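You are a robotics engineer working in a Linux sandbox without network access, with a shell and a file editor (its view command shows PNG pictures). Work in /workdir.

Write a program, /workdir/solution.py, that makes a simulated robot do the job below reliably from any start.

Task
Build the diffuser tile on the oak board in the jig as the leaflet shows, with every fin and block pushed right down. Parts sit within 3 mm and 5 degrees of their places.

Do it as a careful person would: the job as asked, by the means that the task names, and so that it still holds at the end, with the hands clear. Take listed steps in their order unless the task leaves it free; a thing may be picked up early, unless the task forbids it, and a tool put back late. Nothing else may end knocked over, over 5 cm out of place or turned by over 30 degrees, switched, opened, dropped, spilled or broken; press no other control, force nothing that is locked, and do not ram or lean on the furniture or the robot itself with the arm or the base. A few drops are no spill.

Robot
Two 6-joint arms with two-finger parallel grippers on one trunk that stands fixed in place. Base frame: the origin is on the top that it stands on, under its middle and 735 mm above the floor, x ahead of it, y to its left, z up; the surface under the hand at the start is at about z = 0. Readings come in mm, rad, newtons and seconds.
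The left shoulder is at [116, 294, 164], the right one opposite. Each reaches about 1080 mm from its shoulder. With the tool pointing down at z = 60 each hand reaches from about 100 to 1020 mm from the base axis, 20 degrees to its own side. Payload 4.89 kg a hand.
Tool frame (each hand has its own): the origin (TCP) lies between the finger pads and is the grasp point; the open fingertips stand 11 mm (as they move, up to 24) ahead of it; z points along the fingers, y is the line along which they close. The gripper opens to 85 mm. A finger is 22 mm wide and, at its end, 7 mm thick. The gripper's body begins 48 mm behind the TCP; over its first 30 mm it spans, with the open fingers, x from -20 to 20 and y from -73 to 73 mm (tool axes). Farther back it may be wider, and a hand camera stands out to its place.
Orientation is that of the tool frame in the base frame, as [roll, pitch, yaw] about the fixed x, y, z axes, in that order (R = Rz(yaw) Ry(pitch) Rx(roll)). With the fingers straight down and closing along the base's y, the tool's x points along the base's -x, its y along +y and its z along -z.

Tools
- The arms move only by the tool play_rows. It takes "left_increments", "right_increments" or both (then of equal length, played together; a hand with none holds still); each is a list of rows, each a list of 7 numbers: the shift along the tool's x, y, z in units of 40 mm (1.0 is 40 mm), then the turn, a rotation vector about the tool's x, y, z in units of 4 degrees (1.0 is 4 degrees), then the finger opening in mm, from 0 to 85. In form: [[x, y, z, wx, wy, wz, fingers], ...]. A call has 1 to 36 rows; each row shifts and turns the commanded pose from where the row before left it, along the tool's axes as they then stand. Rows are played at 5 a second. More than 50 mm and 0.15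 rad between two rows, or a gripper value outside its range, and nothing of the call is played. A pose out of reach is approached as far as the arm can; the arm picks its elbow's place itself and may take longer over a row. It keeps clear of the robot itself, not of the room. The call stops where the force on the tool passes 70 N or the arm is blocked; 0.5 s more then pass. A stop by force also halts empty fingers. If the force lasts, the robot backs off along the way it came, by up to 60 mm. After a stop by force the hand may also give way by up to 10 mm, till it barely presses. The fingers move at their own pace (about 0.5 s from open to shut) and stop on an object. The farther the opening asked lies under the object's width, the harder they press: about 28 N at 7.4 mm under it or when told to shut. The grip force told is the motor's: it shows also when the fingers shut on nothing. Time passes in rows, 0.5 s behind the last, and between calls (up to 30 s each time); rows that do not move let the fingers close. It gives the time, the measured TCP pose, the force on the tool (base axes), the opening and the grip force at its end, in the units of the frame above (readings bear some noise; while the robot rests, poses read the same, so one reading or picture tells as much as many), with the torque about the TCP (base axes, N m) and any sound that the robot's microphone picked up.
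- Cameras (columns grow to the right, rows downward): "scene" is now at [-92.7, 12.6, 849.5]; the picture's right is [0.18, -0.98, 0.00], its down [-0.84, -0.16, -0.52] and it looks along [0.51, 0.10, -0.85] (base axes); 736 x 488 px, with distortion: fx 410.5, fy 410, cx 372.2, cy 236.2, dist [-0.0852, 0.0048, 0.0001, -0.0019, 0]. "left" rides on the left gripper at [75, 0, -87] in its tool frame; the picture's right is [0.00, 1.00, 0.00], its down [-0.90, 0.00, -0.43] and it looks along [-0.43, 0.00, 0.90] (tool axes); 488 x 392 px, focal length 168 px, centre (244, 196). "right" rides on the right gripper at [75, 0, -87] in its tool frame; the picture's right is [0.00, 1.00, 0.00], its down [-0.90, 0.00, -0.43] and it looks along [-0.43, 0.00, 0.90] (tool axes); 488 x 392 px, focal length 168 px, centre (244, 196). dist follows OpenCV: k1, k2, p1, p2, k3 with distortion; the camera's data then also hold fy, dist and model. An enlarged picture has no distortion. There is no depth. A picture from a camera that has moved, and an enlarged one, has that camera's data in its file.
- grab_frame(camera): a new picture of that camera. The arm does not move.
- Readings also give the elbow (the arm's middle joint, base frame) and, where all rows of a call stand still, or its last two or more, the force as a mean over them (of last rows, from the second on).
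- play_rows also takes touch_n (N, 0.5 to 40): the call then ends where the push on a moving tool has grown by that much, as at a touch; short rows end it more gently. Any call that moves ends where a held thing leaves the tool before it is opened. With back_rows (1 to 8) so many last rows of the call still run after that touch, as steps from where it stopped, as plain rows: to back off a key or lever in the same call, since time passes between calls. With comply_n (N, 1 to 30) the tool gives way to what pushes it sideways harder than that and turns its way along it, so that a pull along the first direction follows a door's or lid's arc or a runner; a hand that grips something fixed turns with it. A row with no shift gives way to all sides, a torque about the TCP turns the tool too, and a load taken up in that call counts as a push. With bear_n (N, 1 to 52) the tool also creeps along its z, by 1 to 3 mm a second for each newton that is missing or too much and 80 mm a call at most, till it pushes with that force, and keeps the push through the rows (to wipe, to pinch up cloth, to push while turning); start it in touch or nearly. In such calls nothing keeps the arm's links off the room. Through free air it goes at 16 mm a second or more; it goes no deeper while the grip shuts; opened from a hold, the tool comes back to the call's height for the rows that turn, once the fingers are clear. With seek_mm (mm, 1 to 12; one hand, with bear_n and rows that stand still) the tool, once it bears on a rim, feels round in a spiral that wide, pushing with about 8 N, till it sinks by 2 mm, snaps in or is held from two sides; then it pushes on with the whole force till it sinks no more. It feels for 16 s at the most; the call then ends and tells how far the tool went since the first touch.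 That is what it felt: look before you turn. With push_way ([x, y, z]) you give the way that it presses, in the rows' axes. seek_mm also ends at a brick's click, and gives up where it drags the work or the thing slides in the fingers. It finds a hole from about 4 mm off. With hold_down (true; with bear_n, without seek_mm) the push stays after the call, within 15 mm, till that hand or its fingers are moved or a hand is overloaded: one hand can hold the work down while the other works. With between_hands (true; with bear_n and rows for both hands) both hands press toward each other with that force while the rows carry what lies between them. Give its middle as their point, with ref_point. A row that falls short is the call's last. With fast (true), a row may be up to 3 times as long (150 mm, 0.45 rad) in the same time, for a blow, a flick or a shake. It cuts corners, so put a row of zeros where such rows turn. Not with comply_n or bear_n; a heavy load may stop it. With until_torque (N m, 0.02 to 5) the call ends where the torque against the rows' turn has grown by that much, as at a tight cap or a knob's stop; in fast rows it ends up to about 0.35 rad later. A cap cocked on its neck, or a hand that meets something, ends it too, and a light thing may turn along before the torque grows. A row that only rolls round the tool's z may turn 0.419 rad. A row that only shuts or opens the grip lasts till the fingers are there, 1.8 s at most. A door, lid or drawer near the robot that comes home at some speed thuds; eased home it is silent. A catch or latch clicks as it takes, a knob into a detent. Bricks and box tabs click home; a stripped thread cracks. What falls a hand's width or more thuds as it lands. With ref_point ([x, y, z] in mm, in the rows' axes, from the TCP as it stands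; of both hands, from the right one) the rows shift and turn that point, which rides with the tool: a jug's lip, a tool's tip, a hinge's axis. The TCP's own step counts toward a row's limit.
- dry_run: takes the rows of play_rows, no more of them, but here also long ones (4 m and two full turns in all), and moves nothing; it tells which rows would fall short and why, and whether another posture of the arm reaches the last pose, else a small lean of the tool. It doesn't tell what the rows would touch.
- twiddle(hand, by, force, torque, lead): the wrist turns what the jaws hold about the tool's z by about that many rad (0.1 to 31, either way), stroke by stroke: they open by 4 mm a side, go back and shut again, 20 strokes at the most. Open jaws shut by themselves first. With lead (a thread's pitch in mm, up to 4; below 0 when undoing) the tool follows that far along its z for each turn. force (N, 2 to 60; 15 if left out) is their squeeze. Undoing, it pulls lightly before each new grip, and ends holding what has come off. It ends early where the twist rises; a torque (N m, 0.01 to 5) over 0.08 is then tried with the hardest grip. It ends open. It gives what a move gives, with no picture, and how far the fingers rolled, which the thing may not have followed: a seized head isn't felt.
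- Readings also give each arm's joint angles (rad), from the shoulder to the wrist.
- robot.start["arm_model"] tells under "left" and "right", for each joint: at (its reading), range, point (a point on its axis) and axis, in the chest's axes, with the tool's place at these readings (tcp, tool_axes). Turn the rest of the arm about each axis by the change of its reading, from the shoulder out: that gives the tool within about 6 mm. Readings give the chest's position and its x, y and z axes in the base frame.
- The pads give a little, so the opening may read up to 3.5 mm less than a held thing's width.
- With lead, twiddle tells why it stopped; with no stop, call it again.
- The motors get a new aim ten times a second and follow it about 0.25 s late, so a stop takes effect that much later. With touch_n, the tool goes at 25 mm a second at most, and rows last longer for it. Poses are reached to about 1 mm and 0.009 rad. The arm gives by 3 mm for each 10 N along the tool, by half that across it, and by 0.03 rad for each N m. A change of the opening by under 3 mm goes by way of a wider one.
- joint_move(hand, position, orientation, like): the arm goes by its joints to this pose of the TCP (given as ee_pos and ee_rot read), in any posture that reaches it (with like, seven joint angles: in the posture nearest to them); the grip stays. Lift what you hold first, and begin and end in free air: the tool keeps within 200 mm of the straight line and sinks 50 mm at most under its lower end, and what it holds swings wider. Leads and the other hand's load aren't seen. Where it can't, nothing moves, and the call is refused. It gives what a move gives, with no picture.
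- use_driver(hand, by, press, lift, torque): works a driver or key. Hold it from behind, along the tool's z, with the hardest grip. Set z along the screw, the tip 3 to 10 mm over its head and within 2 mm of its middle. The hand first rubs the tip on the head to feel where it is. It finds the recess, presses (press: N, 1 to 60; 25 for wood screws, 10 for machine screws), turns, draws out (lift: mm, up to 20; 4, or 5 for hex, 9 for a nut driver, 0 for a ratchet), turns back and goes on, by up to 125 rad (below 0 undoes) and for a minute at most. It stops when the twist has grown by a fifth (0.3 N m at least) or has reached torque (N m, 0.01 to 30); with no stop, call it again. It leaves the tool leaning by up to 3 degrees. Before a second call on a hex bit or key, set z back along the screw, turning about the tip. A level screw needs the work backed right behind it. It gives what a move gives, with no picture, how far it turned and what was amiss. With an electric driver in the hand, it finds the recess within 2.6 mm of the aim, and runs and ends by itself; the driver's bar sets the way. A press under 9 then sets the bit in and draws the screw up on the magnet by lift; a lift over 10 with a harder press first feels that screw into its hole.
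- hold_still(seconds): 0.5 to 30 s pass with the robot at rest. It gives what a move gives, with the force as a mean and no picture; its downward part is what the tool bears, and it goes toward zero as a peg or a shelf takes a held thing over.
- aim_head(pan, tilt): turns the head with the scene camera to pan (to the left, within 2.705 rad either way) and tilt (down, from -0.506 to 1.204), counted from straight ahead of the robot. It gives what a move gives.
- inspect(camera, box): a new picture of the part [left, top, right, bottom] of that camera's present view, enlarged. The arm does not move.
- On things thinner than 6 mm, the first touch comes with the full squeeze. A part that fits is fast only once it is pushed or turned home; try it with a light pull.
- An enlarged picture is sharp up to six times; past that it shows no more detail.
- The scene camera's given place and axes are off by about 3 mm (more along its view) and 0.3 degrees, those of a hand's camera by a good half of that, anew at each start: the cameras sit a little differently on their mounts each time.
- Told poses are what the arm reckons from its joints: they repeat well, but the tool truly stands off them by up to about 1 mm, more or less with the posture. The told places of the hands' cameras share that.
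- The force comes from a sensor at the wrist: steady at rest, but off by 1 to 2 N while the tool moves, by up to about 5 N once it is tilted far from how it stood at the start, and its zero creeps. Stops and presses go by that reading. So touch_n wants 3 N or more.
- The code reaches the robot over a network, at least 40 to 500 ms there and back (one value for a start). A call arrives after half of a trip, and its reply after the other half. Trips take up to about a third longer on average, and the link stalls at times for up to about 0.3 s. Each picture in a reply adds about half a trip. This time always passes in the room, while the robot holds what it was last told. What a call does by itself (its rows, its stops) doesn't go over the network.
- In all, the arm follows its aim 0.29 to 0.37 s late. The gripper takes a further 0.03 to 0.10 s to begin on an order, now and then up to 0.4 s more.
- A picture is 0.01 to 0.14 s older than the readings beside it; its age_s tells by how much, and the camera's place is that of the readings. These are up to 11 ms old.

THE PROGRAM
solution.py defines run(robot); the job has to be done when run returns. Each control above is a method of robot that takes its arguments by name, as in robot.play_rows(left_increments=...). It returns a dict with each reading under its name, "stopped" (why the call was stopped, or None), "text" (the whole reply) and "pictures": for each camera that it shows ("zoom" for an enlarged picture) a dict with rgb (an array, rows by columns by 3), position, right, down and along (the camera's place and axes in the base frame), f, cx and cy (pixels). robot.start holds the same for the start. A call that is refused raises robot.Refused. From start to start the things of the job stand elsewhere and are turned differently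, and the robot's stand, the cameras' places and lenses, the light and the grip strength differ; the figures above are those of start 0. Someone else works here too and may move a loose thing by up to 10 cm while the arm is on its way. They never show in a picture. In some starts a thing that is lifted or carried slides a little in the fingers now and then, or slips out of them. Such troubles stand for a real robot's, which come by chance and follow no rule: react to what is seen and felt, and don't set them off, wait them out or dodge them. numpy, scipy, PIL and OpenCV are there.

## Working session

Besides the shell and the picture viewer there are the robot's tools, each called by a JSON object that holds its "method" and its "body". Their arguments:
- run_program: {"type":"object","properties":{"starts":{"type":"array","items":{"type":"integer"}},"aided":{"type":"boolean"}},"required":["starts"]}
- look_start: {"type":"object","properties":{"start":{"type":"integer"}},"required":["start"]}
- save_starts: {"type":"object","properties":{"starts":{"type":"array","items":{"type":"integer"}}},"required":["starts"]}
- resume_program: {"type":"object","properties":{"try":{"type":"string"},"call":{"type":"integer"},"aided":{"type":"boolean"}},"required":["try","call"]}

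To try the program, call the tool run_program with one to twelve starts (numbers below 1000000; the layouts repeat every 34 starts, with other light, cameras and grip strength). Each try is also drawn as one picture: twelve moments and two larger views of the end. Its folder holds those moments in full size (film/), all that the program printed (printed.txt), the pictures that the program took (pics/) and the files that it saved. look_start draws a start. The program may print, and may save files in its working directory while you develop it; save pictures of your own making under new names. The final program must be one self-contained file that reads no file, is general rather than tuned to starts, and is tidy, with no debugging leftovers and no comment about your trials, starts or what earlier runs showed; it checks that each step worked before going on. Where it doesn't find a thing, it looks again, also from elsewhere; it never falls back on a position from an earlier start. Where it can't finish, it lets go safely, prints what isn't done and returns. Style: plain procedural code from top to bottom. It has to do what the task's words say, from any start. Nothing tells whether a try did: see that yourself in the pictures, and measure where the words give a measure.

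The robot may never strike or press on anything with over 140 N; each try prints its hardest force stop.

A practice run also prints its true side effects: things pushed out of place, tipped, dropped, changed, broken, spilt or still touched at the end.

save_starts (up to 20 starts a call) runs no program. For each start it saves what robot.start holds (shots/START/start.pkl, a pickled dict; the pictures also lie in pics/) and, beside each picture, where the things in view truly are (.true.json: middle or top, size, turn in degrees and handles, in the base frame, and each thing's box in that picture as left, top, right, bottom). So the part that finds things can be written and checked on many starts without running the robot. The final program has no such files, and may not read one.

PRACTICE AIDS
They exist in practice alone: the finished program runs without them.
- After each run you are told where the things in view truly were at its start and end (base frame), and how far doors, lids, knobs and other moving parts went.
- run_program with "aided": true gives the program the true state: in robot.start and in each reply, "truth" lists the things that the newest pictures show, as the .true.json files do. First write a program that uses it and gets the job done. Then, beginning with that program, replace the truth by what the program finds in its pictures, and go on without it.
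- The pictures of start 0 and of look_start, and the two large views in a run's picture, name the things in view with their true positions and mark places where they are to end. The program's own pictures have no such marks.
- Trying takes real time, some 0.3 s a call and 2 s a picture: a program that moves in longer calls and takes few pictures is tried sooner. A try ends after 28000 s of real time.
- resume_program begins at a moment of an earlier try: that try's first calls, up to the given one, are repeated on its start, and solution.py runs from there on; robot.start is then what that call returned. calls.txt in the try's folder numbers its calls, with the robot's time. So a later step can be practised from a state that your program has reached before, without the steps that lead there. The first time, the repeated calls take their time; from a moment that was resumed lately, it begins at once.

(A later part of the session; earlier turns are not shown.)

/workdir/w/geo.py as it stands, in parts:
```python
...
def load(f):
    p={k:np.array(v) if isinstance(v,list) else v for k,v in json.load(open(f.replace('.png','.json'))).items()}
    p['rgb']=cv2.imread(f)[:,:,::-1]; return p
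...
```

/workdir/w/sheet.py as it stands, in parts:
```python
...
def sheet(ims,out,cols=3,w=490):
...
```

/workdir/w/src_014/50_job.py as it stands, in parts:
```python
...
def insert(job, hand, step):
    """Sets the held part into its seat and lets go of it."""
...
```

View /workdir/w/a.png

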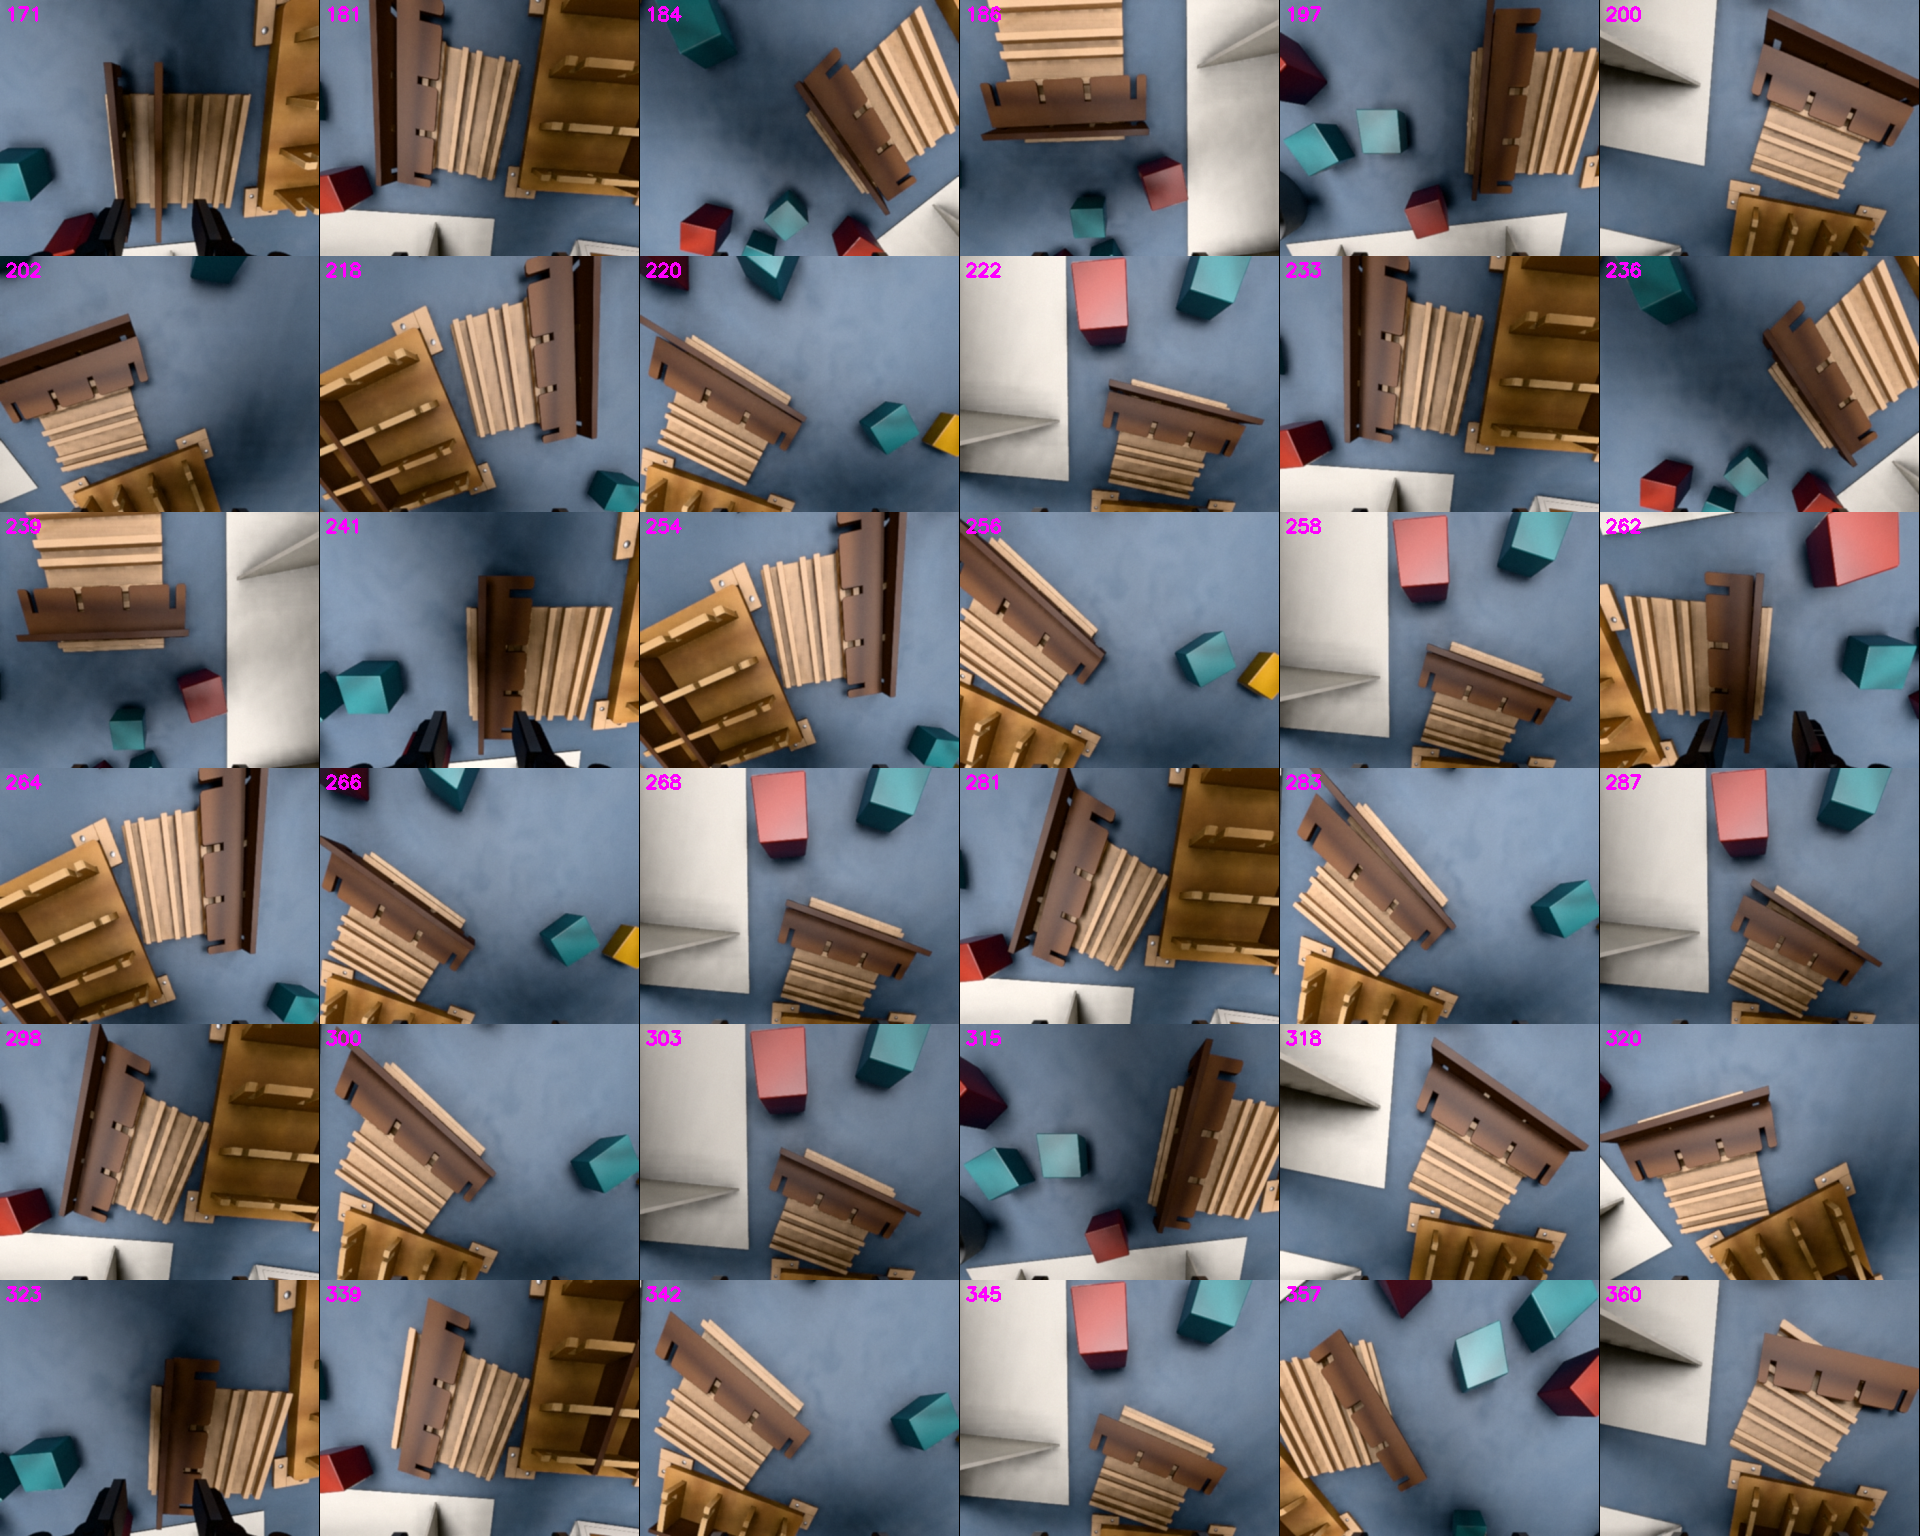

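```bash
cd /workdir && sed -n 1089,1316p solution.py
```

```text
def grip_on(size, pitch=0, offset=0):
    """The tool's pose in the frame of a box that it holds by the top, closing along the box's y."""
    _, width, height = size
    depth = 2 - 10 * abs(pitch) if height < 10 else 20 if width < 10 else 15
    return shift(offset, 0, height - depth) @ turn(0, pitch, 0) @ DOWN @ shift(0, 0, -fingertip(width))


def backed(tool, by):
    """The pose moved as nearly upward as it can be without moving along the line on which the fingers close."""
    way = np.array([0, 0, 1]) - tool[2, 1] * tool[:3, 1]
    return shift(*by * way / np.linalg.norm(way)) @ tool


def grasps_of(hand, part, tips, varied):
    """All grasps of a part, with what their awkwardness costs; varied ones may be slanting or off its middle."""
    boxes, pitches, skews, offsets = list(stances(part, tips)), [0], [0], [0]
    if varied and part.kind in FINS:
        pitches, offsets = PITCHES[:5], (0, 56, -56) if tips is UPRIGHT else (0, PITCH, -PITCH)
    elif varied and tips is UPRIGHT:
        pitches, skews = PITCHES, SKEWS
    for frame, size, lie in list(boxes):
        slope = frame[2, 1]
        if size[2] < 10 and frame[2, 2] > 0.9 and abs(slope) > 0.1:
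            # A fin that lies aslant gives more hold to level fingers, down at its lower edge, if both find room.
            boxes.append((raised(frame, -abs(slope) * size[1] / 2) @ turn(-np.arcsin(slope), 0, 0), size, lie))
            offsets = (0, PITCH, -PITCH, 72, -72)
    for (frame, size, lie), pitch, skew, offset in itertools.product(boxes, pitches, skews, offsets):
        grip = grip_on(size, pitch, offset)
        tool = shift(*frame[:3, 3]) @ turn(0, 0, skew) @ shift(*-frame[:3, 3]) @ frame @ grip
        if tool[2, 2] < -0.3 and abs(tool[2, 1]) < 0.82:
            cost = (60 * max(abs(pitch), np.arccos(min(-tool[2, 2], 1))) + 200 * abs(skew)
                    + 60 * (bool(offset) != (size[2] < 10)) + 250 * abs(pitch) * (part.kind in FINS))
            yield Record(hand=hand, part=part, size=size, grip=grip, pose=inverse(grip) @ lie, tool=tool, cost=cost,
                         spares=(30, 22) if any(skews) else (22, 14 if size[1] < 10 else 10),
                         to_pass=lies_flat(part) and offset and not pitch)


def grasp_plans(job, hand, part, tips=UPRIGHT, varied=False):
    """The grasps of a part for which the hand has room, the cheapest first."""
    plans = sorted(grasps_of(hand, part, tips, varied), key=lambda plan: plan.size[1])
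    roll = posture_of(hand, job.aim[hand])[5]
    for width, group in itertools.groupby(plans, key=lambda plan: plan.size[1]):
        group = list(group)
        postures = np.array([posture_of(hand, backed(plan.tool, rise))
                             for plan in group for rise in (0, HOVER / 2, HOVER)])
        openings = np.minimum(width + np.array(group[0].spares), 85)
        gaps = [clearance(job, hand, postures, opening, skip=part).reshape(-1, 3) for opening in openings]
        for plan, posture, wide, narrow in zip(group, postures[::3], *gaps):
            plan.opening, gap = (openings[0], wide) if wide.min() > 3 else (openings[1], narrow)
            plan.gap, plan.headroom = gap.min(), gap[2]
            plan.failures = sum(1 + (tool[:3, 0] @ plan.tool[:3, 0] > 0.9) for failed, tool in job.failures
                                if failed == hand and np.abs(tool - plan.tool).max() < 8)
            plan.cost += (0.1 * distance(plan.tool, job.aim[hand]) + 6 * abs(posture[5] - roll) + 60 * plan.failures
                          + 15 * (wide.min() <= 3) - 3 * min(plan.gap, 8) - min(plan.headroom, 25))
    plans = [plan for plan in plans if plan.gap > LEAST_GAPS[part.stuck] and plan.headroom > 1 and plan.failures < 3]
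    return sorted(plans, key=lambda plan: plan.cost)


def onward_plans(job, part, pose):
    """The grasps with which the work would go on if a part rested in this pose."""
    before, part.pose = part.pose, pose
    if pose[2, 2] > 0.9:
        plans = [plan for hand in job.builders for plan in grasp_plans(job, hand, part)]
    else:
        tips = ON_ITS_SIDE if part.kind in FINS else UPRIGHT
        plans = [plan for hand in SIDE for plan in grasp_plans(job, hand, part, tips, True)]
    part.pose = before
    return plans


def room_around(things, points):
    """How far each point is from the robot's feet and from the nearest of these things."""
    feet = np.vstack([POST, *map(pedestal, SIDE)])
    to_feet = (np.linalg.norm(points[..., None, :] - feet[:, :3], axis=-1) - feet[:, 3]).min(-1) - 30
    return np.min([to_feet, *(beyond(thing, carry(inverse(thing.pose), points)) for thing in things)], 0)


def resting_place(job, hold):
    """The tool's pose that puts a held part on a free spot from which the work can go on; or None."""
    hand, part = hold.hand, hold.part
    places = carry(job.board, grid(np.arange(-480, 481, 30), np.arange(-330, 121, 30), [0]))
    places = places[(shades_at(job.views, places[:, None] + ring(70, 70, 0, 3)) == TABLE).any(0).all(1)]
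    places = places[np.min([np.linalg.norm((places - shoulder(side))[:, :2], axis=1) for side in SIDE], 0) > 280]
    room = room_around(without(job.fixtures + job.parts, part), places + (0, 0, 10))
    room = room.clip(max=80 if part.kind in BLOCKS else 110)
    cost = np.linalg.norm(places - (0.7 * job.board + 0.3 * part.pose)[:3, 3], axis=1) - 10 * room
    for k in [k for k in np.argsort(cost) if room[k] > 40]:
        tools = [spot(*places[k, :2], 0, yaw_of(job.aim[hand]) + np.pi + turned * np.pi / 6) @ hold.grip
                 for turned in sorted(range(-5, 7), key=abs)]
        low, near, high = (clearance(job, hand, np.array([posture_of(hand, raised(tool, rise)) for tool in tools]),
                                     hold.size[1] + 16, hold if rise else None, part) for rise in (0, 15, HOVER))
        for tool in itertools.compress(tools, (low > 2) & (near > 11) & (high > 20)):
            onward = onward_plans(job, part, tool @ hold.pose)
            if any(plan.headroom > 25 and (plan.to_pass or plan.size[2] > 10) for plan in onward):
                return tool
    return None


def choose_grasp(job, parts):
    """A straight grasp by a building hand if there is one, else any that can bring a part to a better place."""
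    plans = [plan for part in filter(stands_well, parts) for hand in job.builders
             for plan in grasp_plans(job, hand, part)]
    if plans:
        return Record(**vars(min(plans, key=lambda plan: plan.cost)), rest=None)
    for tips in (UPRIGHT, ON_ITS_SIDE):
        plans = [plan for part in parts for hand in SIDE for plan in grasp_plans(job, hand, part, tips, True)]
        for plan in sorted(plans, key=lambda plan: plan.cost)[:8]:
            plan.rest = resting_place(job, plan)
            if plan.rest is not None:
                return plan
    return None


# ---------------------------------------------------------------- handling parts

def look_closely(job, plan):
    """Looks at a standing part from above it, and brings its place and those of the blocks around it up to date."""
    hand, part, count = plan.hand, plan.part, len(job.parts)
    job.opening[hand] = max(plan.opening, 40)
    go(job, hand, backed(plan.tool, HOVER), [plan.tool])
    _, below, ahead = carry(inverse(job.aim[hand] @ MOUNT), part.pose[:3, 3])
    view = look(job, hand, np.add(CLOSE_WINDOW, np.array([0, 1, 0, 1]) * (50 if below > 0.1 * ahead else 0)).tolist())
    hide_leaflets(job, [view])
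    if part.kind in FINS:
        pose = find_fin(view, part.kind, plan.tool @ plan.pose)
        part.pose, seen = (part.pose, []) if pose is None else (pose, [part])
    else:
        seen = find_blocks(job, [view], part.pose, (132, 132), (1.5, 4))
        seen = [other for other in seen if other.kind == part.kind and distance(other.pose, part.pose) < 25]
        for other in seen:
            other.pose = fit_block(view, other.kind, other.pose)
    for other in seen:
        other.seen_from = job.aim[hand]
    if not seen and len(without(job.parts, part)) < count:
        part.lost, part.misses = True, part.misses + 1
        job.parts = without(job.parts, part) + [part]
    else:
        job.failures.pop()


def just_seen(job, plan):
    """Whether the hand stands over the part, and has not moved since it saw it."""
    step = inverse(job.aim[plan.hand]) @ backed(plan.tool, HOVER)
    return plan.part.seen_from is job.aim[plan.hand] and np.abs(step[:3, 3]).max() < 25 and step[0, 0] > 0.85


def grasp(job, plan):
    """Goes down over a part, shuts the fingers on it and lifts it."""
    hand, part, tool = plan.hand, plan.part, plan.tool
    part.seen_from, part.lost = None, not stands_well(part)
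    job.opening[hand] = plan.opening
    settle(job, hand, backed(tool, HOVER - 12))
    if plan.size[2] < 10:
        # The fingers reach further as they shut, but on a slope the lower one also climbs away from the table.
        climb = (plan.opening - plan.size[1]) / 2 * abs(tool[2, 1])
        growth = max(fingertip(plan.size[1]) - fingertip(plan.opening) - climb, 0) + 0.5
        straight(job, hand, backed(tool, 12), 5, touch_n=8)
        straight(job, hand, backed(tool, -growth - (6 if lies_flat(part) else 3)), 1.5, touch_n=4)
        tool = backed(job.aim[hand], growth)
        straight(job, hand, tool)
    elif straight(job, hand, tool, 5, touch_n=8):
        raise Setback("the fingers met something on the way down")
    elif np.abs(tool_pose(job.reading, hand) - tool)[:3, 3].max() > 3:
        raise Setback(f"the arm does not get down to the {part.kind} part")
    set_fingers(job, hand, max(plan.size[1] - 12, 0))
    if abs(job.reading[hand + "_width"] - plan.size[1] + 0.75) > 3:
        part.lost = True
        raise Setback(f"the fingers did not close on the {part.kind} part")
    job.failures.pop()
    part.pose, plan.pose = plan.tool @ plan.pose, inverse(tool) @ plan.tool @ plan.pose
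    job.load[hand], plan.tool, part.presses, part.stuck = plan, tool, 0, 0
    play(job, hand, [backed(tool, rise) for rise in (4, 12, 24, 40, 60, HOVER)])


def let_go(job, hand, spare):
    load, job.load[hand] = job.load[hand], None
    load.part.pose = job.aim[hand] @ load.pose
    set_fingers(job, hand, min(load.size[1] + spare, 85))


def set_down(job, hand, rest):
    """Lowers what the hand holds till it touches, and lets go of it."""
    load = job.load[hand]
    go(job, hand, raised(rest, HOVER), [rest])
    straight(job, hand, raised(rest, 20), 5, touch_n=5)
    if job.aim[hand][2, 3] < rest[2, 3] + 21:
        straight(job, hand, raised(rest, -10), 3, touch_n=5)
    landed = raised(job.aim[hand], rest[2, 3] - job.aim[hand][2, 3]) @ load.pose
    early = job.aim[hand][2, 3] > rest[2, 3] + 14
    let_go(job, hand, 16)
    load.part.pose, load.part.misses = landed, 0
    load.part.pose = levelled(load.part)
    load.part.lost = early or not stands_well(load.part)
    straight(job, hand, raised(rest, HOVER), 20)


def hand_over(job, giver):
    """Passes a fin held across its width to the other hand, which takes it by its top and stands it on the table."""
    taker, load = OTHER[giver], job.load[giver]
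    size, options = np.array(SIZE[load.part.kind]), []
    taken = Record(hand=taker, part=load.part, size=size, grip=grip_on(size), pose=inverse(grip_on(size)))
    taken.tool = resting_place(job, taken)
    if taken.tool is None:
        raise Setback("there is no room to stand the fin")
    for x, yaw, facing, half_turns in grid((520, 440, 600), (0, 0.25, -0.25, 0.5, -0.5), (0, 1), (0, 1)):
        fin = spot(x, 0, 340, yaw) @ turn(SIDE[giver] * np.pi / 4, 0, 0) @ turn(0, 0, facing * np.pi)
        giving, taking = fin @ inverse(load.pose), fin @ turn(0, 0, half_turns * np.pi) @ taken.grip
        if giving[2, 2] < 0:
            gap = min(room_for(job, hand, [tool, tool @ shift(0, 0, -100)], 62, skip=load.part)
                      for hand, tool in ((giver, giving), (taker, taking)))
            options.append((abs(posture_of(taker, taking)[5]) + abs(yaw) - min(gap, 35), giving, taking))
    _, giving, taking = min(options, key=lambda option: option[0])
    go(job, giver, giving)
    load.part.pose, job.opening[taker] = giving @ load.pose, 28
    travel(job, taker, taking @ shift(0, 0, -100))
    if not straight(job, taker, taking, 5, touch_n=8):
        set_fingers(job, taker, 0)
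    if abs(job.reading[taker + "_width"] - size[1]) > 3:
        set_fingers(job, taker, 28)
        straight(job, taker, taking @ shift(0, 0, -100))
        raise Setback("the other hand did not get hold of the fin")
    let_go(job, giver, 22)
    job.load[taker] = taken
    straight(job, giver, giving @ shift(0, 0, -100))
    set_down(job, taker, taken.tool)


def drag_plans(job, part):
```

```bash
cd /workdir && cat runs/044_start228/pics/181_zoom.json; echo; ls runs/043_start220/pics | grep png | tr '\n' ' '; ls w; cat w/build.sh; ls src
```

```text
{"position": [381.7, 44.7, 256.6], "right": [0.9978, 0.0661, -0.002], "down": [0.0604, -0.8992, 0.4333], "along": [0.0269, -0.4325, -0.9012], "f": 292.2, "cx": 244.0, "cy": 341.5, "age_s": 0.038}
000_left.png 000_right.png 000_scene.png 005_left.png 007_left.png 010_left.png 012_left.png 015_right.png 017_right.png 020_right.png 022_right.png 026_left.png 029_left.png 033_left.png 037_zoom.png 039_zoom.png 042_zoom.png 045_zoom.png 055_zoom.png 065_zoom.png 067_zoom.png 070_zoom.png 073_zoom.png 091_zoom.png 093_zoom.png 096_zoom.png 100_zoom.png 119_zoom.png 122_zoom.png 125_zoom.png 128_zoom.png 130_zoom.png 132_zoom.png 144_zoom.png 149_zoom.png 153_zoom.png 156_zoom.png 159_zoom.png 161_zoom.png 170_zoom.png 173_zoom.png 175_zoom.png 177_zoom.png 179_zoom.png 182_zoom.png 191_zoom.png 195_zoom.png 197_zoom.png 200_zoom.png 202_zoom.png 204_zoom.png 214_zoom.png 216_zoom.png 218_zoom.png 227_zoom.png 232_zoom.png 234_zoom.png 248_zoom.png 251_zoom.png 253_zoom.png 263_zoom.png 266_zoom.png 269_zoom.png 281_zoom.png 284_zoom.png 286_zoom.png 298_zoom.png 300_zoom.png 302_zoom.png 313_zoom.png 315_zoom.png 317_zoom.png 319_zoom.png 336_zoom.png 338_zoom.png 341_zoom.png 344_zoom.png 348_zoom.png 350_zoom.png 352_zoom.png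 356_zoom.png 373_zoom.png 391_zoom.png 408_zoom.png 425_zoom.png 447_zoom.png 461_zoom.png 478_zoom.png 496_zoom.png 512_zoom.png 525_zoom.png 544_zoom.png 563_zoom.png 580_zoom.png 587_zoom.png 589_zoom.png 591_zoom.png 593_zoom.png 606_zoom.png 625_zoom.png 644_zoom.png 646_zoom.png 653_zoom.png 655_zoom.png 657_zoom.png 671_zoom.png R.pkl
a.png
a.txt
b.png
blocks.pkl
board1.py
build.sh
col.py
dev.py
e1.py
e2.py
e3.py
e4.py
e5.py
e6.py
e7.py
ed.py
efit.py
eq.py
exp1.py
final_a.py
fins.pkl
fitstate.py
geo.py
j72.pkl
kin.py
lay.py
lg.sh
lib1.py
m.png
m0.png
m12.png
m18.png
m24.png
m30.png
m6.png
mk.py
mont.py
o.png
o2.txt
off.py
reach.py
sheet.py
slides.py
sn.py
src_014
src_038
st.pkl
t1.py
t10.py
t11.py
t12.py
t13.py
t14.py
t15.py
t16.py
t17.py
t18.py
t19.py
t2.py
t20.py
t21.py
t22.py
t23.py
t3.py
t30.py
t31.py
t32.py
t33.py
t34.py
t35.py
t4.py
t40.py
t41.py
t42.py
t43.py
t44.py
t45.py
t46.py
t5.py
t50.py
t51.py
t52.py
t53.py
t54.py
t55.py
t56.py
t57.py
t58.py
t59.py
t6.py
t60.py
t7.py
t8.py
t9.py
unused.py
v1.py
yw.pkl
cd /workdir; cat src/*.py > solution.py; if [ "$1" = dev ]; then cat w/dev.py >> solution.py; fi; python3 -c "import solution" && wc -l solution.py
00_head.py
10_arm.py
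20_motion.py
30_vision.py
40_survey.py
45_locate.py
50_job.py
```

```bash
cd /workdir && cat > w/topview.py <<'E'
import cv2,json,numpy as np
def top(path,c,z,half=170,s=1.5):
    im=cv2.imread(path+'.png'); j=json.load(open(path+'.json'))
    u=(np.arange(int(2*half*s))/s-half)
    X,Y=np.meshgrid(c[0]+u,c[1]-u)
    P=np.stack([X,Y,np.full_like(X,z)],-1)-j['position']
    a=P@np.array(j['along']); x=P@np.array(j['right'])/a*j['f']+j['cx']; y=P@np.array(j['down'])/a*j['f']+j['cy']
    return cv2.remap(im,x.astype(np.float32),y.astype(np.float32),cv2.INTER_LINEAR)
E
python3 - <<'E'
import sys; sys.path.insert(0,'/workdir/w')
from topview import *; from sheet import sheet
d='/workdir/runs/044_start228/pics/'
ims=[]
for n in (181,264,281,298,339,382,408,415):
    t=top(d+f'{n:03d}_zoom',(345,56),16)
    r=cv2.boxPoints(((255,255),(124*1.5,128*1.5),7)); cv2.polylines(t,[r.astype(np.int32)],True,(0,255,0),1)
    ims.append((n,t))
sheet(ims,'/workdir/w/a.png',4,480)
d='/workdir/runs/043_start220/pics/'
ns=[55,65,67,73,91,100,119,122,125,128,130,132,144,149,153,156,159,161,170,173,175,177,179,182,191,195,197,200,202,204,214,216,218,227,232,234,248,251,253,263,266,269,281,284,286,298,313,319]
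sheet([(n,cv2.imread(d+f'{n:03d}_zoom.png')) for n in ns],'/workdir/w/b.png',8,240)
E
```

```text
(no output)
```

View /workdir/w/a.png

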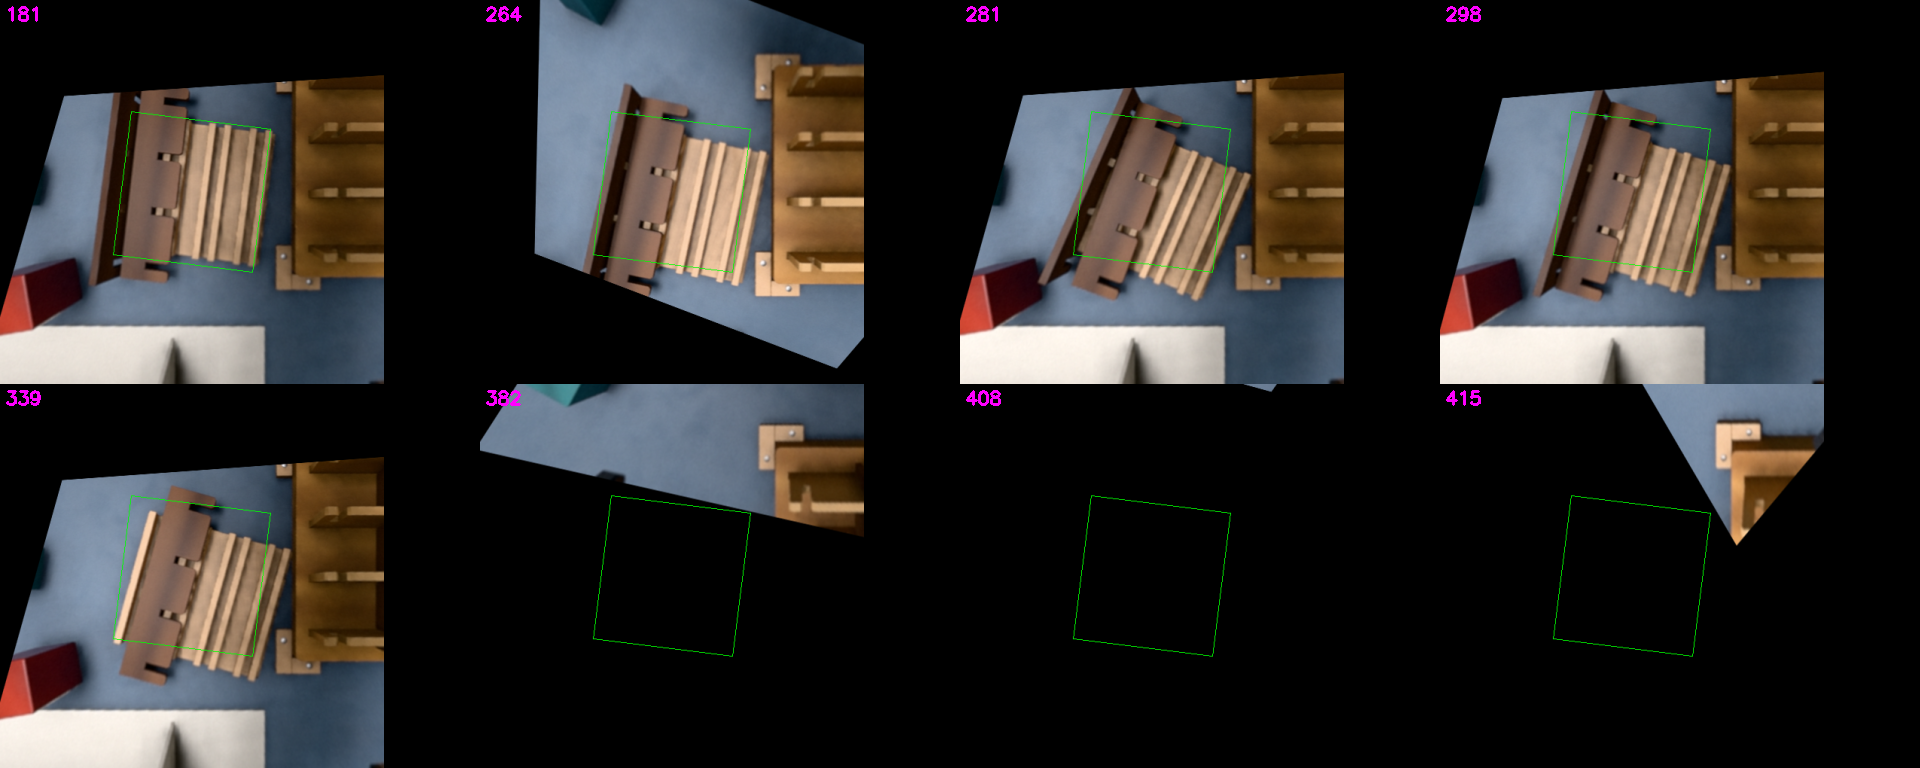

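View /workdir/w/b.png

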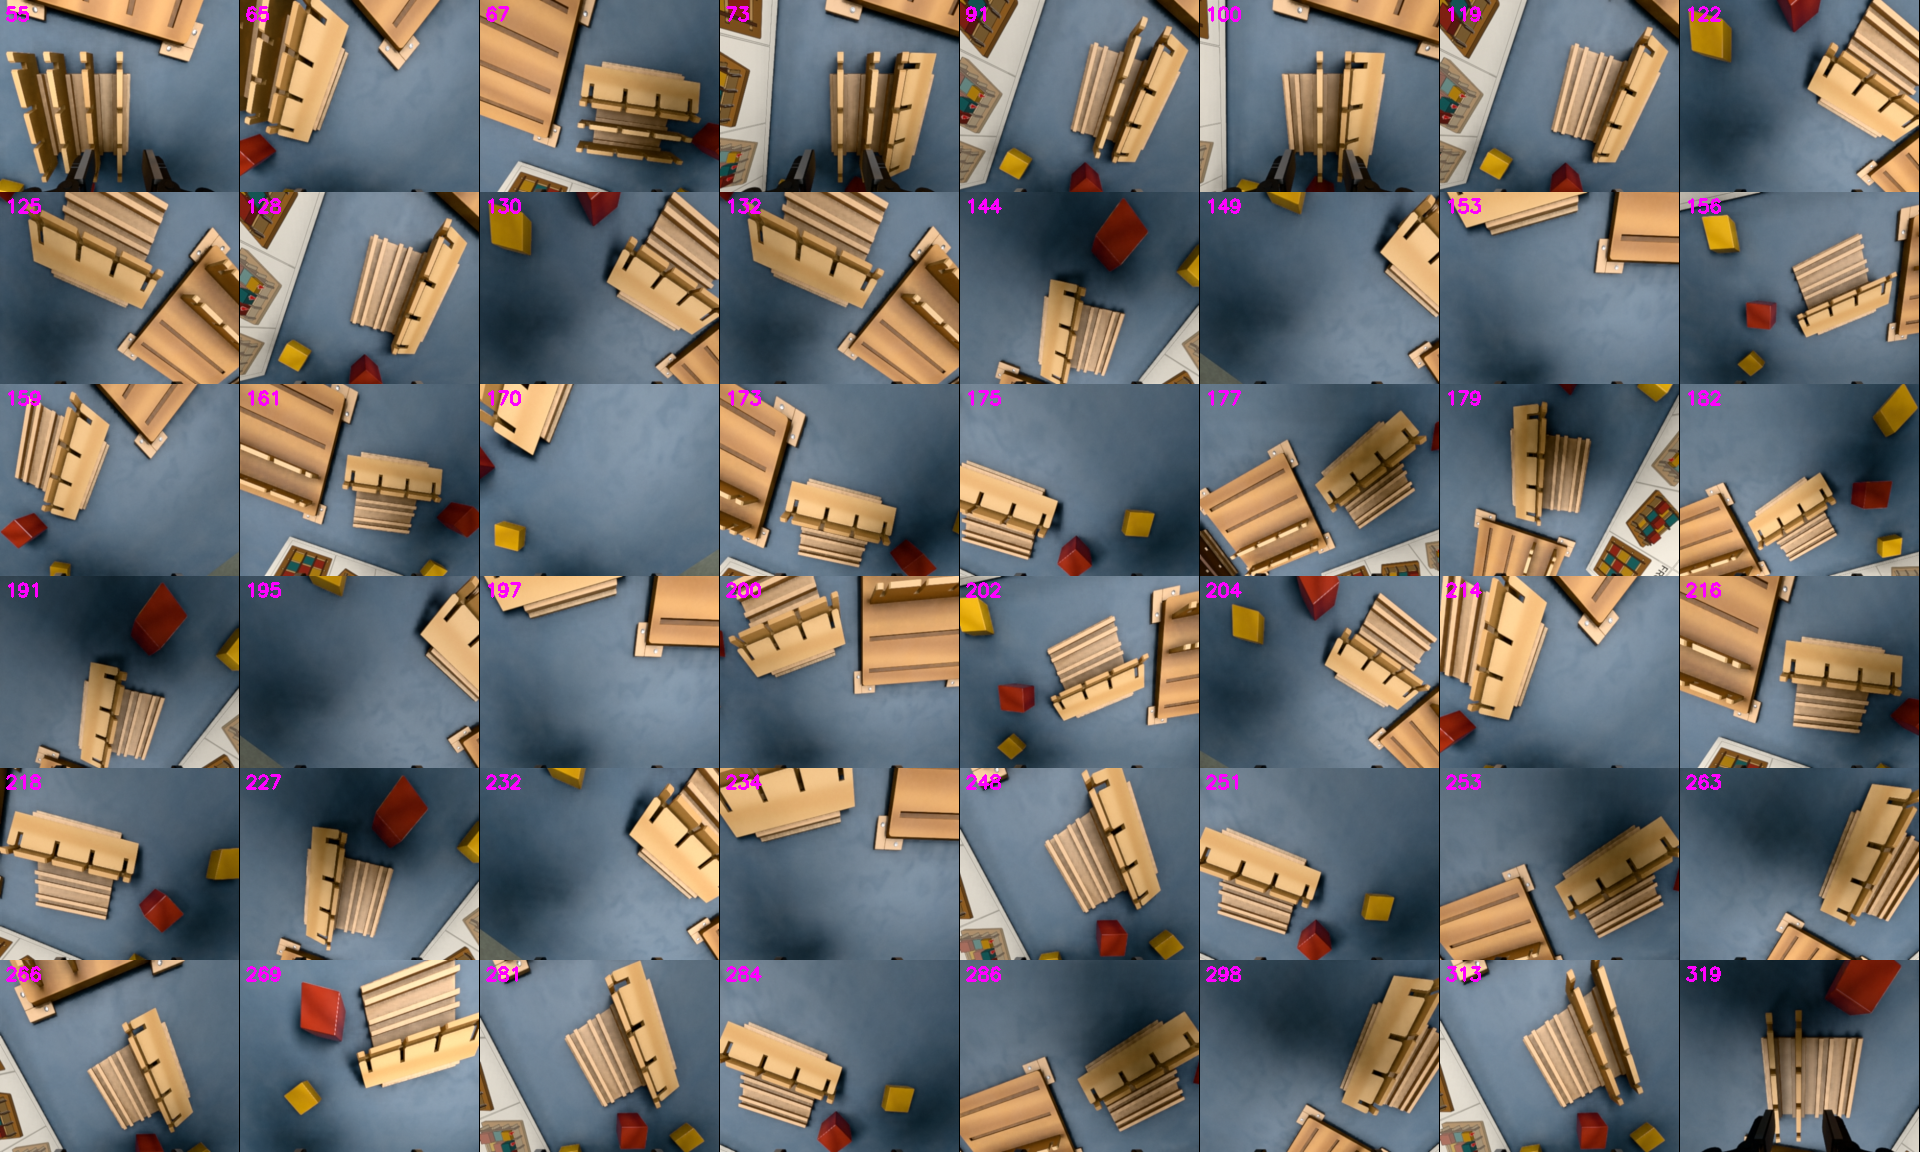

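```bash
cd /workdir && cat w/dev.py; cat w/mk.py; cat w/lg.sh; cat w/ed.py; cat src/*.py | md5sum
```

```text
# ======== development logger ========
import pickle, traceback, time, re
np.set_printoptions(precision=1, suppress=True, linewidth=200)
LOG, PICS, LIMIT, INJECT = [], [], 1500, 0.2
def log(job, *a):
    LOG.append(f"[{job.robot.n:3d} {job.reading['time']:6.1f}] " + ' '.join(str(x) for x in a))
class Spy:
    def __init__(s, robot): s.robot = robot; s.start = robot.start; s.Refused = robot.Refused; s.n = 0; s.truth = None; s.pic = None; s.drop = None; s.dice = np.random.default_rng(int(abs(robot.start['left_ee_pos'][0] * 1000 + robot.start['pictures'].get('scene', {'f': 1})['f'] * 100)))
    def __getattr__(s, name):
        def call(**kw):
            s.n += 1
            if s.n > LIMIT: raise RuntimeError('dev call limit')
            if s.drop and name == 'play_rows':
                key, size, phase, share = s.drop; rows = kw.get(key)
                if rows and rows[0][6] > size: s.drop = None
                elif rows and (phase == 'lift' or (phase == 'travel' and len(rows) > 6 and 'touch_n' not in kw) or (phase == 'down' and len(rows) <= 3 and rows[0][2] > 0.2) or 'touch_n' in kw):
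                    k = int(share * len(rows) * (0.3 if 'touch_n' in kw else 1)); s.drop = None; s.n += 1
                    r = s.robot.play_rows(**{**kw, key: rows[:k] + [rows[k][:6] + [size + 12]] + [[0] * 6 + [size + 12]]})
                    r = dict(s.robot.play_rows(**{key: [[0] * 6 + [rows[0][6]]] * 3}), stopped='injected drop'); s.truth = r.get('truth', s.truth)
                    LOG.append(f"[{s.n:3d} {r['time']:6.1f}] INJECT {phase} {share:.2f} at {r[key[:-10] + 'ee_pos']} w {r[key[:-10] + 'width']}")
                    return r
            r = getattr(s.robot, name)(**kw); s.truth = r.get('truth', s.truth)
            if r.get('pictures'): s.pic = list(r['pictures'].values())[-1]
            return r
        return call
def xyy(T): return f"({T[0,3]:.1f},{T[1,3]:.1f},{T[2,3]:.1f},{np.degrees(yaw_of(T)):.1f})"
def true_of(job, kind, p):
    c = [t for t in job.robot.truth or [] if kind in t['name']]
    return min(c, key=lambda t: np.linalg.norm(np.array(t['centre']) - p)) if c else None
def held_truth(job, hand):
    load = job.load[hand]
    if not load: return ''
    T = tool_pose(job.reading, hand); k = load.part.kind
    c = carry(T @ load.pose, np.array([0, 0, SIZE[k][2] / 2])); t = true_of(job, k, c)
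    return '' if not t else f"true-held {(np.array(t['centre']) - c) @ T[:3,:3]} tilt {t.get('tilt')} z{t['foot_top_z']}"
def wrap(name, after):
    f = globals()[name]
    def g(job, *a, **kw):
        try: r = f(job, *a, **kw)
        except Setback as e:
            if 'slipped' in str(e): STATES[job.robot.n] = snapshot(job)
            if not hasattr(e, 'told'): e.told = 1; log(job, 'SETBACK in', name, e, [ (h, xyy(job.aim[h]), job.reading[h + '_width']) for h in SIDE if job.aim[h][2,3] < 500])
            raise
        m = after(job, r, *a, **kw)
        if m: log(job, name, m)
        return r
    globals()[name] = g
def _look(job, r, hand, window=None):
    PICS.append(dict(job.robot.pic, rgb=cv2.imencode('.jpg', r.rgb[:, :, ::-1], [1, 96])[1], hand=hand, n=job.robot.n, window=window, mount=job.mount[hand], truth=job.robot.truth, tint=np.median(job.tints[hand] or [np.ones(3)], 0),
        load=job.load[hand] and (job.load[hand].part.kind, job.load[hand].pose), r={k: v for k, v in job.reading.items() if k not in ('pictures', 'text', 'truth', 'arm_model')}))
def parts_report(job, parts):
    o = []
    for p in parts:
        c = carry(p.pose, np.array([0, 0, SIZE[p.kind][2] / 2])); t = true_of(job, p.kind, c); q = 180 if p.kind in FINS else 90
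        o.append(p.kind[0] + xyy(p.pose) + (f" err{c - t['centre']} {(np.degrees(yaw_of(p.pose)) - t['yaw'] + q / 2) % q - q / 2:.0f}" if t else ''))
    return ' | '.join(o)
import zlib, copy
STATES, FITS = {}, []
def snapshot(job):
    j = Record(**{k: v for k, v in vars(job).items() if k not in ('robot', 'views', 'reading')})
    return pickle.dumps(j)
def _grasp(job, r, plan):
    STATES[job.robot.n] = snapshot(job)
    return f"{plan.hand[0]} {plan.part.kind} {plan.size} {xyy(plan.tool)} tilt {np.degrees(np.arccos(min(1,-plan.tool[2,2]))):.0f} open {plan.opening} gap {plan.gap:.0f} w {job.reading[plan.hand + '_width']} {'RELAY' if plan.rest is not None else ''}"
def _survey(job, r):
    STATES['views'] = zlib.compress(pickle.dumps([Record(**{k: v for k, v in vars(w).items() if k != 'rgb'}) for w in job.views]))
    return f"board {xyy(job.board)} leaf {[xyy(l) for l in job.leaflets]} " + ' '.join(p.kind[0] + xyy(p.pose) for p in job.parts[::4][:2] + job.parts[8:])
def _fit(job, r, views, part):
    c = carry(r[0], np.array([0, 0, SIZE[part.kind][2] / 2])); t = true_of(job, part.kind, c)
    FITS.append(dict(state=snapshot(job), index=[k for k, p in enumerate(job.parts) if p is part][0], pics=list(range(len(PICS) - len(views), len(PICS))), pose=r[0], score=r[1], truth=job.robot.truth))
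    return f"#{len(PICS)-1} {part.kind} score {r[1]:.2f} mid {c} yaw {np.degrees(yaw_of(r[0])):.0f} tilt {np.degrees(np.arccos(r[0][2,2])):.0f} TRUE {t and (t['centre'], t['yaw'], t['tilt'])}"
wrap('look', _look)
wrap('play', lambda job, r, hand, tools, **kw: (f"{hand[0]} {xyy(job.aim[hand])} {'touch' if r else ''} {held_truth(job, hand)}" + (' SEEK ' + ' / '.join(l[:150] for l in job.reading['text'].split(chr(10)) if not re.match('(left|right)(_| joints)|chest|time', l)) if 'seek_mm' in kw else '') if job.load[hand] and (job.robot.truth or 'seek_mm' in kw) else None))
def _fingers(job, r, hand, opening):
    s = job.robot; w = job.reading[hand + '_width']
    if INJECT and opening < w - 3 and not job.load[OTHER[hand]] and s.dice.random() < INJECT * (1 if len(job.fixtures) != getattr(s, 'last', 0) else 0.1):
        s.last = len(job.fixtures); s.drop = (hand + '_increments', float(w), s.dice.choice(['lift', 'travel', 'down', 'push'], p=[.25, .45, .2, .1]), s.dice.random())
wrap('set_fingers', _fingers)
wrap('rub', lambda job, r, hand, along: f"{xyy(job.aim[hand])}")
wrap('jiggle', lambda job, r, hand, proud: f'{proud:.1f} {xyy(job.aim[hand])}')
PERTURB = 0
def _perturb(job, r, plan):
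    s = job.robot
    for p in job.parts:
        if p.seen_from is job.aim[plan.hand] and getattr(s, 'shifted', 0) != len(job.fixtures) and s.dice.random() < PERTURB:
            d = s.dice.choice([-1, 1]) * s.dice.uniform(1.5, 4); p.pose = shift(*d * job.aim[plan.hand][:3, 0] * (1, 1, 0)) @ p.pose; s.shifted = len(job.fixtures)
            return f"PERTURB {d:.1f}"
wrap('look_closely', _perturb)
wrap('survey', _survey)
wrap('calibrate', lambda job, r, hand, height: f"{hand} {r} board {xyy(job.boards.get(hand, job.board))} mount {job.mount[hand][:3,3]}")
wrap('look_closely', lambda job, r, plan: f"#{len(PICS)-1} {plan.hand[0]} " + (parts_report(job, [p for p in job.parts if p.seen_from is job.aim[plan.hand]]) or 'NOT SEEN ' + plan.part.kind + xyy(plan.part.pose) + str(true_of(job, plan.part.kind, plan.part.pose[:3,3]))))
wrap('look_for', lambda job, r, kind: f"#{len(PICS)-1} {kind} " + parts_report(job, [p for p in job.parts if p.kind == kind]) + ' TRUE ' + str([(t['centre'], t['yaw'], t['tilt']) for t in job.robot.truth or [] if kind in t['name']]))
wrap('grasp', _grasp)
wrap('fit_part', _fit)
wrap('push', lambda job, r, hand, goal, force: f"left {r:.1f} f {np.array(job.reading[hand + '_ft_force'])}" if job.load[hand] else f"tips {r-7:.1f} at {force}")
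wrap('press_home', lambda job, r, hand, step, part: f"{step.name} done")
wrap('set_down', lambda job, r, hand, rest: f"{hand[0]} {xyy(rest)}")
wrap('hand_over', lambda job, r, hand: f"from {hand} {held_truth(job, OTHER[hand])}")
wrap('make_room', lambda job, r, part: parts_report(job, [p for p in job.parts if distance(p.pose, part.pose) < 90]))
for _n in ('insert_fin', 'insert_block', 'travel', 'free_hands', 'locate', 'work_toward'): wrap(_n, lambda *a, **k: None)
_run = run
ONLY = None
_do_step = do_step
def do_step(job, step):
    if ONLY and step.kind not in ONLY: raise Setback('dev stop')
    return _do_step(job, step)
def run(robot):
    spy = Spy(robot)
    try: _run(spy)
    except Exception: print(traceback.format_exc()[-900:])
    open('log.txt', 'w').write('\n'.join(LOG) + '\n'); pickle.dump(PICS, open('pics.pkl', 'wb')); pickle.dump((STATES, FITS), open('states.pkl', 'wb'))
    print('calls', spy.n, 'pics', len(PICS), LOG[-1][:12] if LOG else '')
# usage: python w/mk.py snippet.py [state.pkl] : src + dev + snippet (which defines _run(robot)); STATE holds the unpickled state
import sys,glob,base64,zlib
src=''.join(open(f).read() for f in sorted(glob.glob('/workdir/src/*.py')))+open('/workdir/w/dev.py').read()
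if len(sys.argv)>2:
    src+="\nimport base64\nSTATE=pickle.loads(zlib.decompress(base64.b64decode('%s')))\n"%base64.b64encode(zlib.compress(open(sys.argv[2],'rb').read(),9)).decode()
src+='\n'+open(sys.argv[1]).read()
open('/workdir/solution.py','w').write(src); print(len(src))
# w/lg.sh RUN [from to] [all]
f=/workdir/runs/$1/log.txt
grep "^\[" $f | awk -v a=${2:-0} -v b=${3:-9999} '{s=$0; sub(/^\[ */,"",s); n=s+0; if(n>=a&&n<=b) print}' | if [ -n "$4" ]; then cat; else grep -v "\] play \|\] push"; fi | sed "s/'name': //; s/'centre': //; s/'size': \[[^]]*\], //; s/'foot_top_z': //" | cut -c1-${W:-200}
import sys
def rep(f,old,new,cnt=1):
    p='/workdir/'+(f if '/' in f else 'src/'+f); s=open(p).read()
    assert s.count(old)>=1,('missing',f,old[:60])
    assert cnt==0 or s.count(old)==cnt,('count',s.count(old),old[:60])
    open(p,'w').write(s.replace(old,new))
def cut(f,a,b,new):
    p='/workdir/'+(f if '/' in f else 'src/'+f); s=open(p).read()
    i=s.index(a); j=s.index(b,i+1) if b else len(s)
    open(p,'w').write(s[:i]+new+s[j:])
a78b87d95110a9294bb9c5fd6f510ab9  -
```

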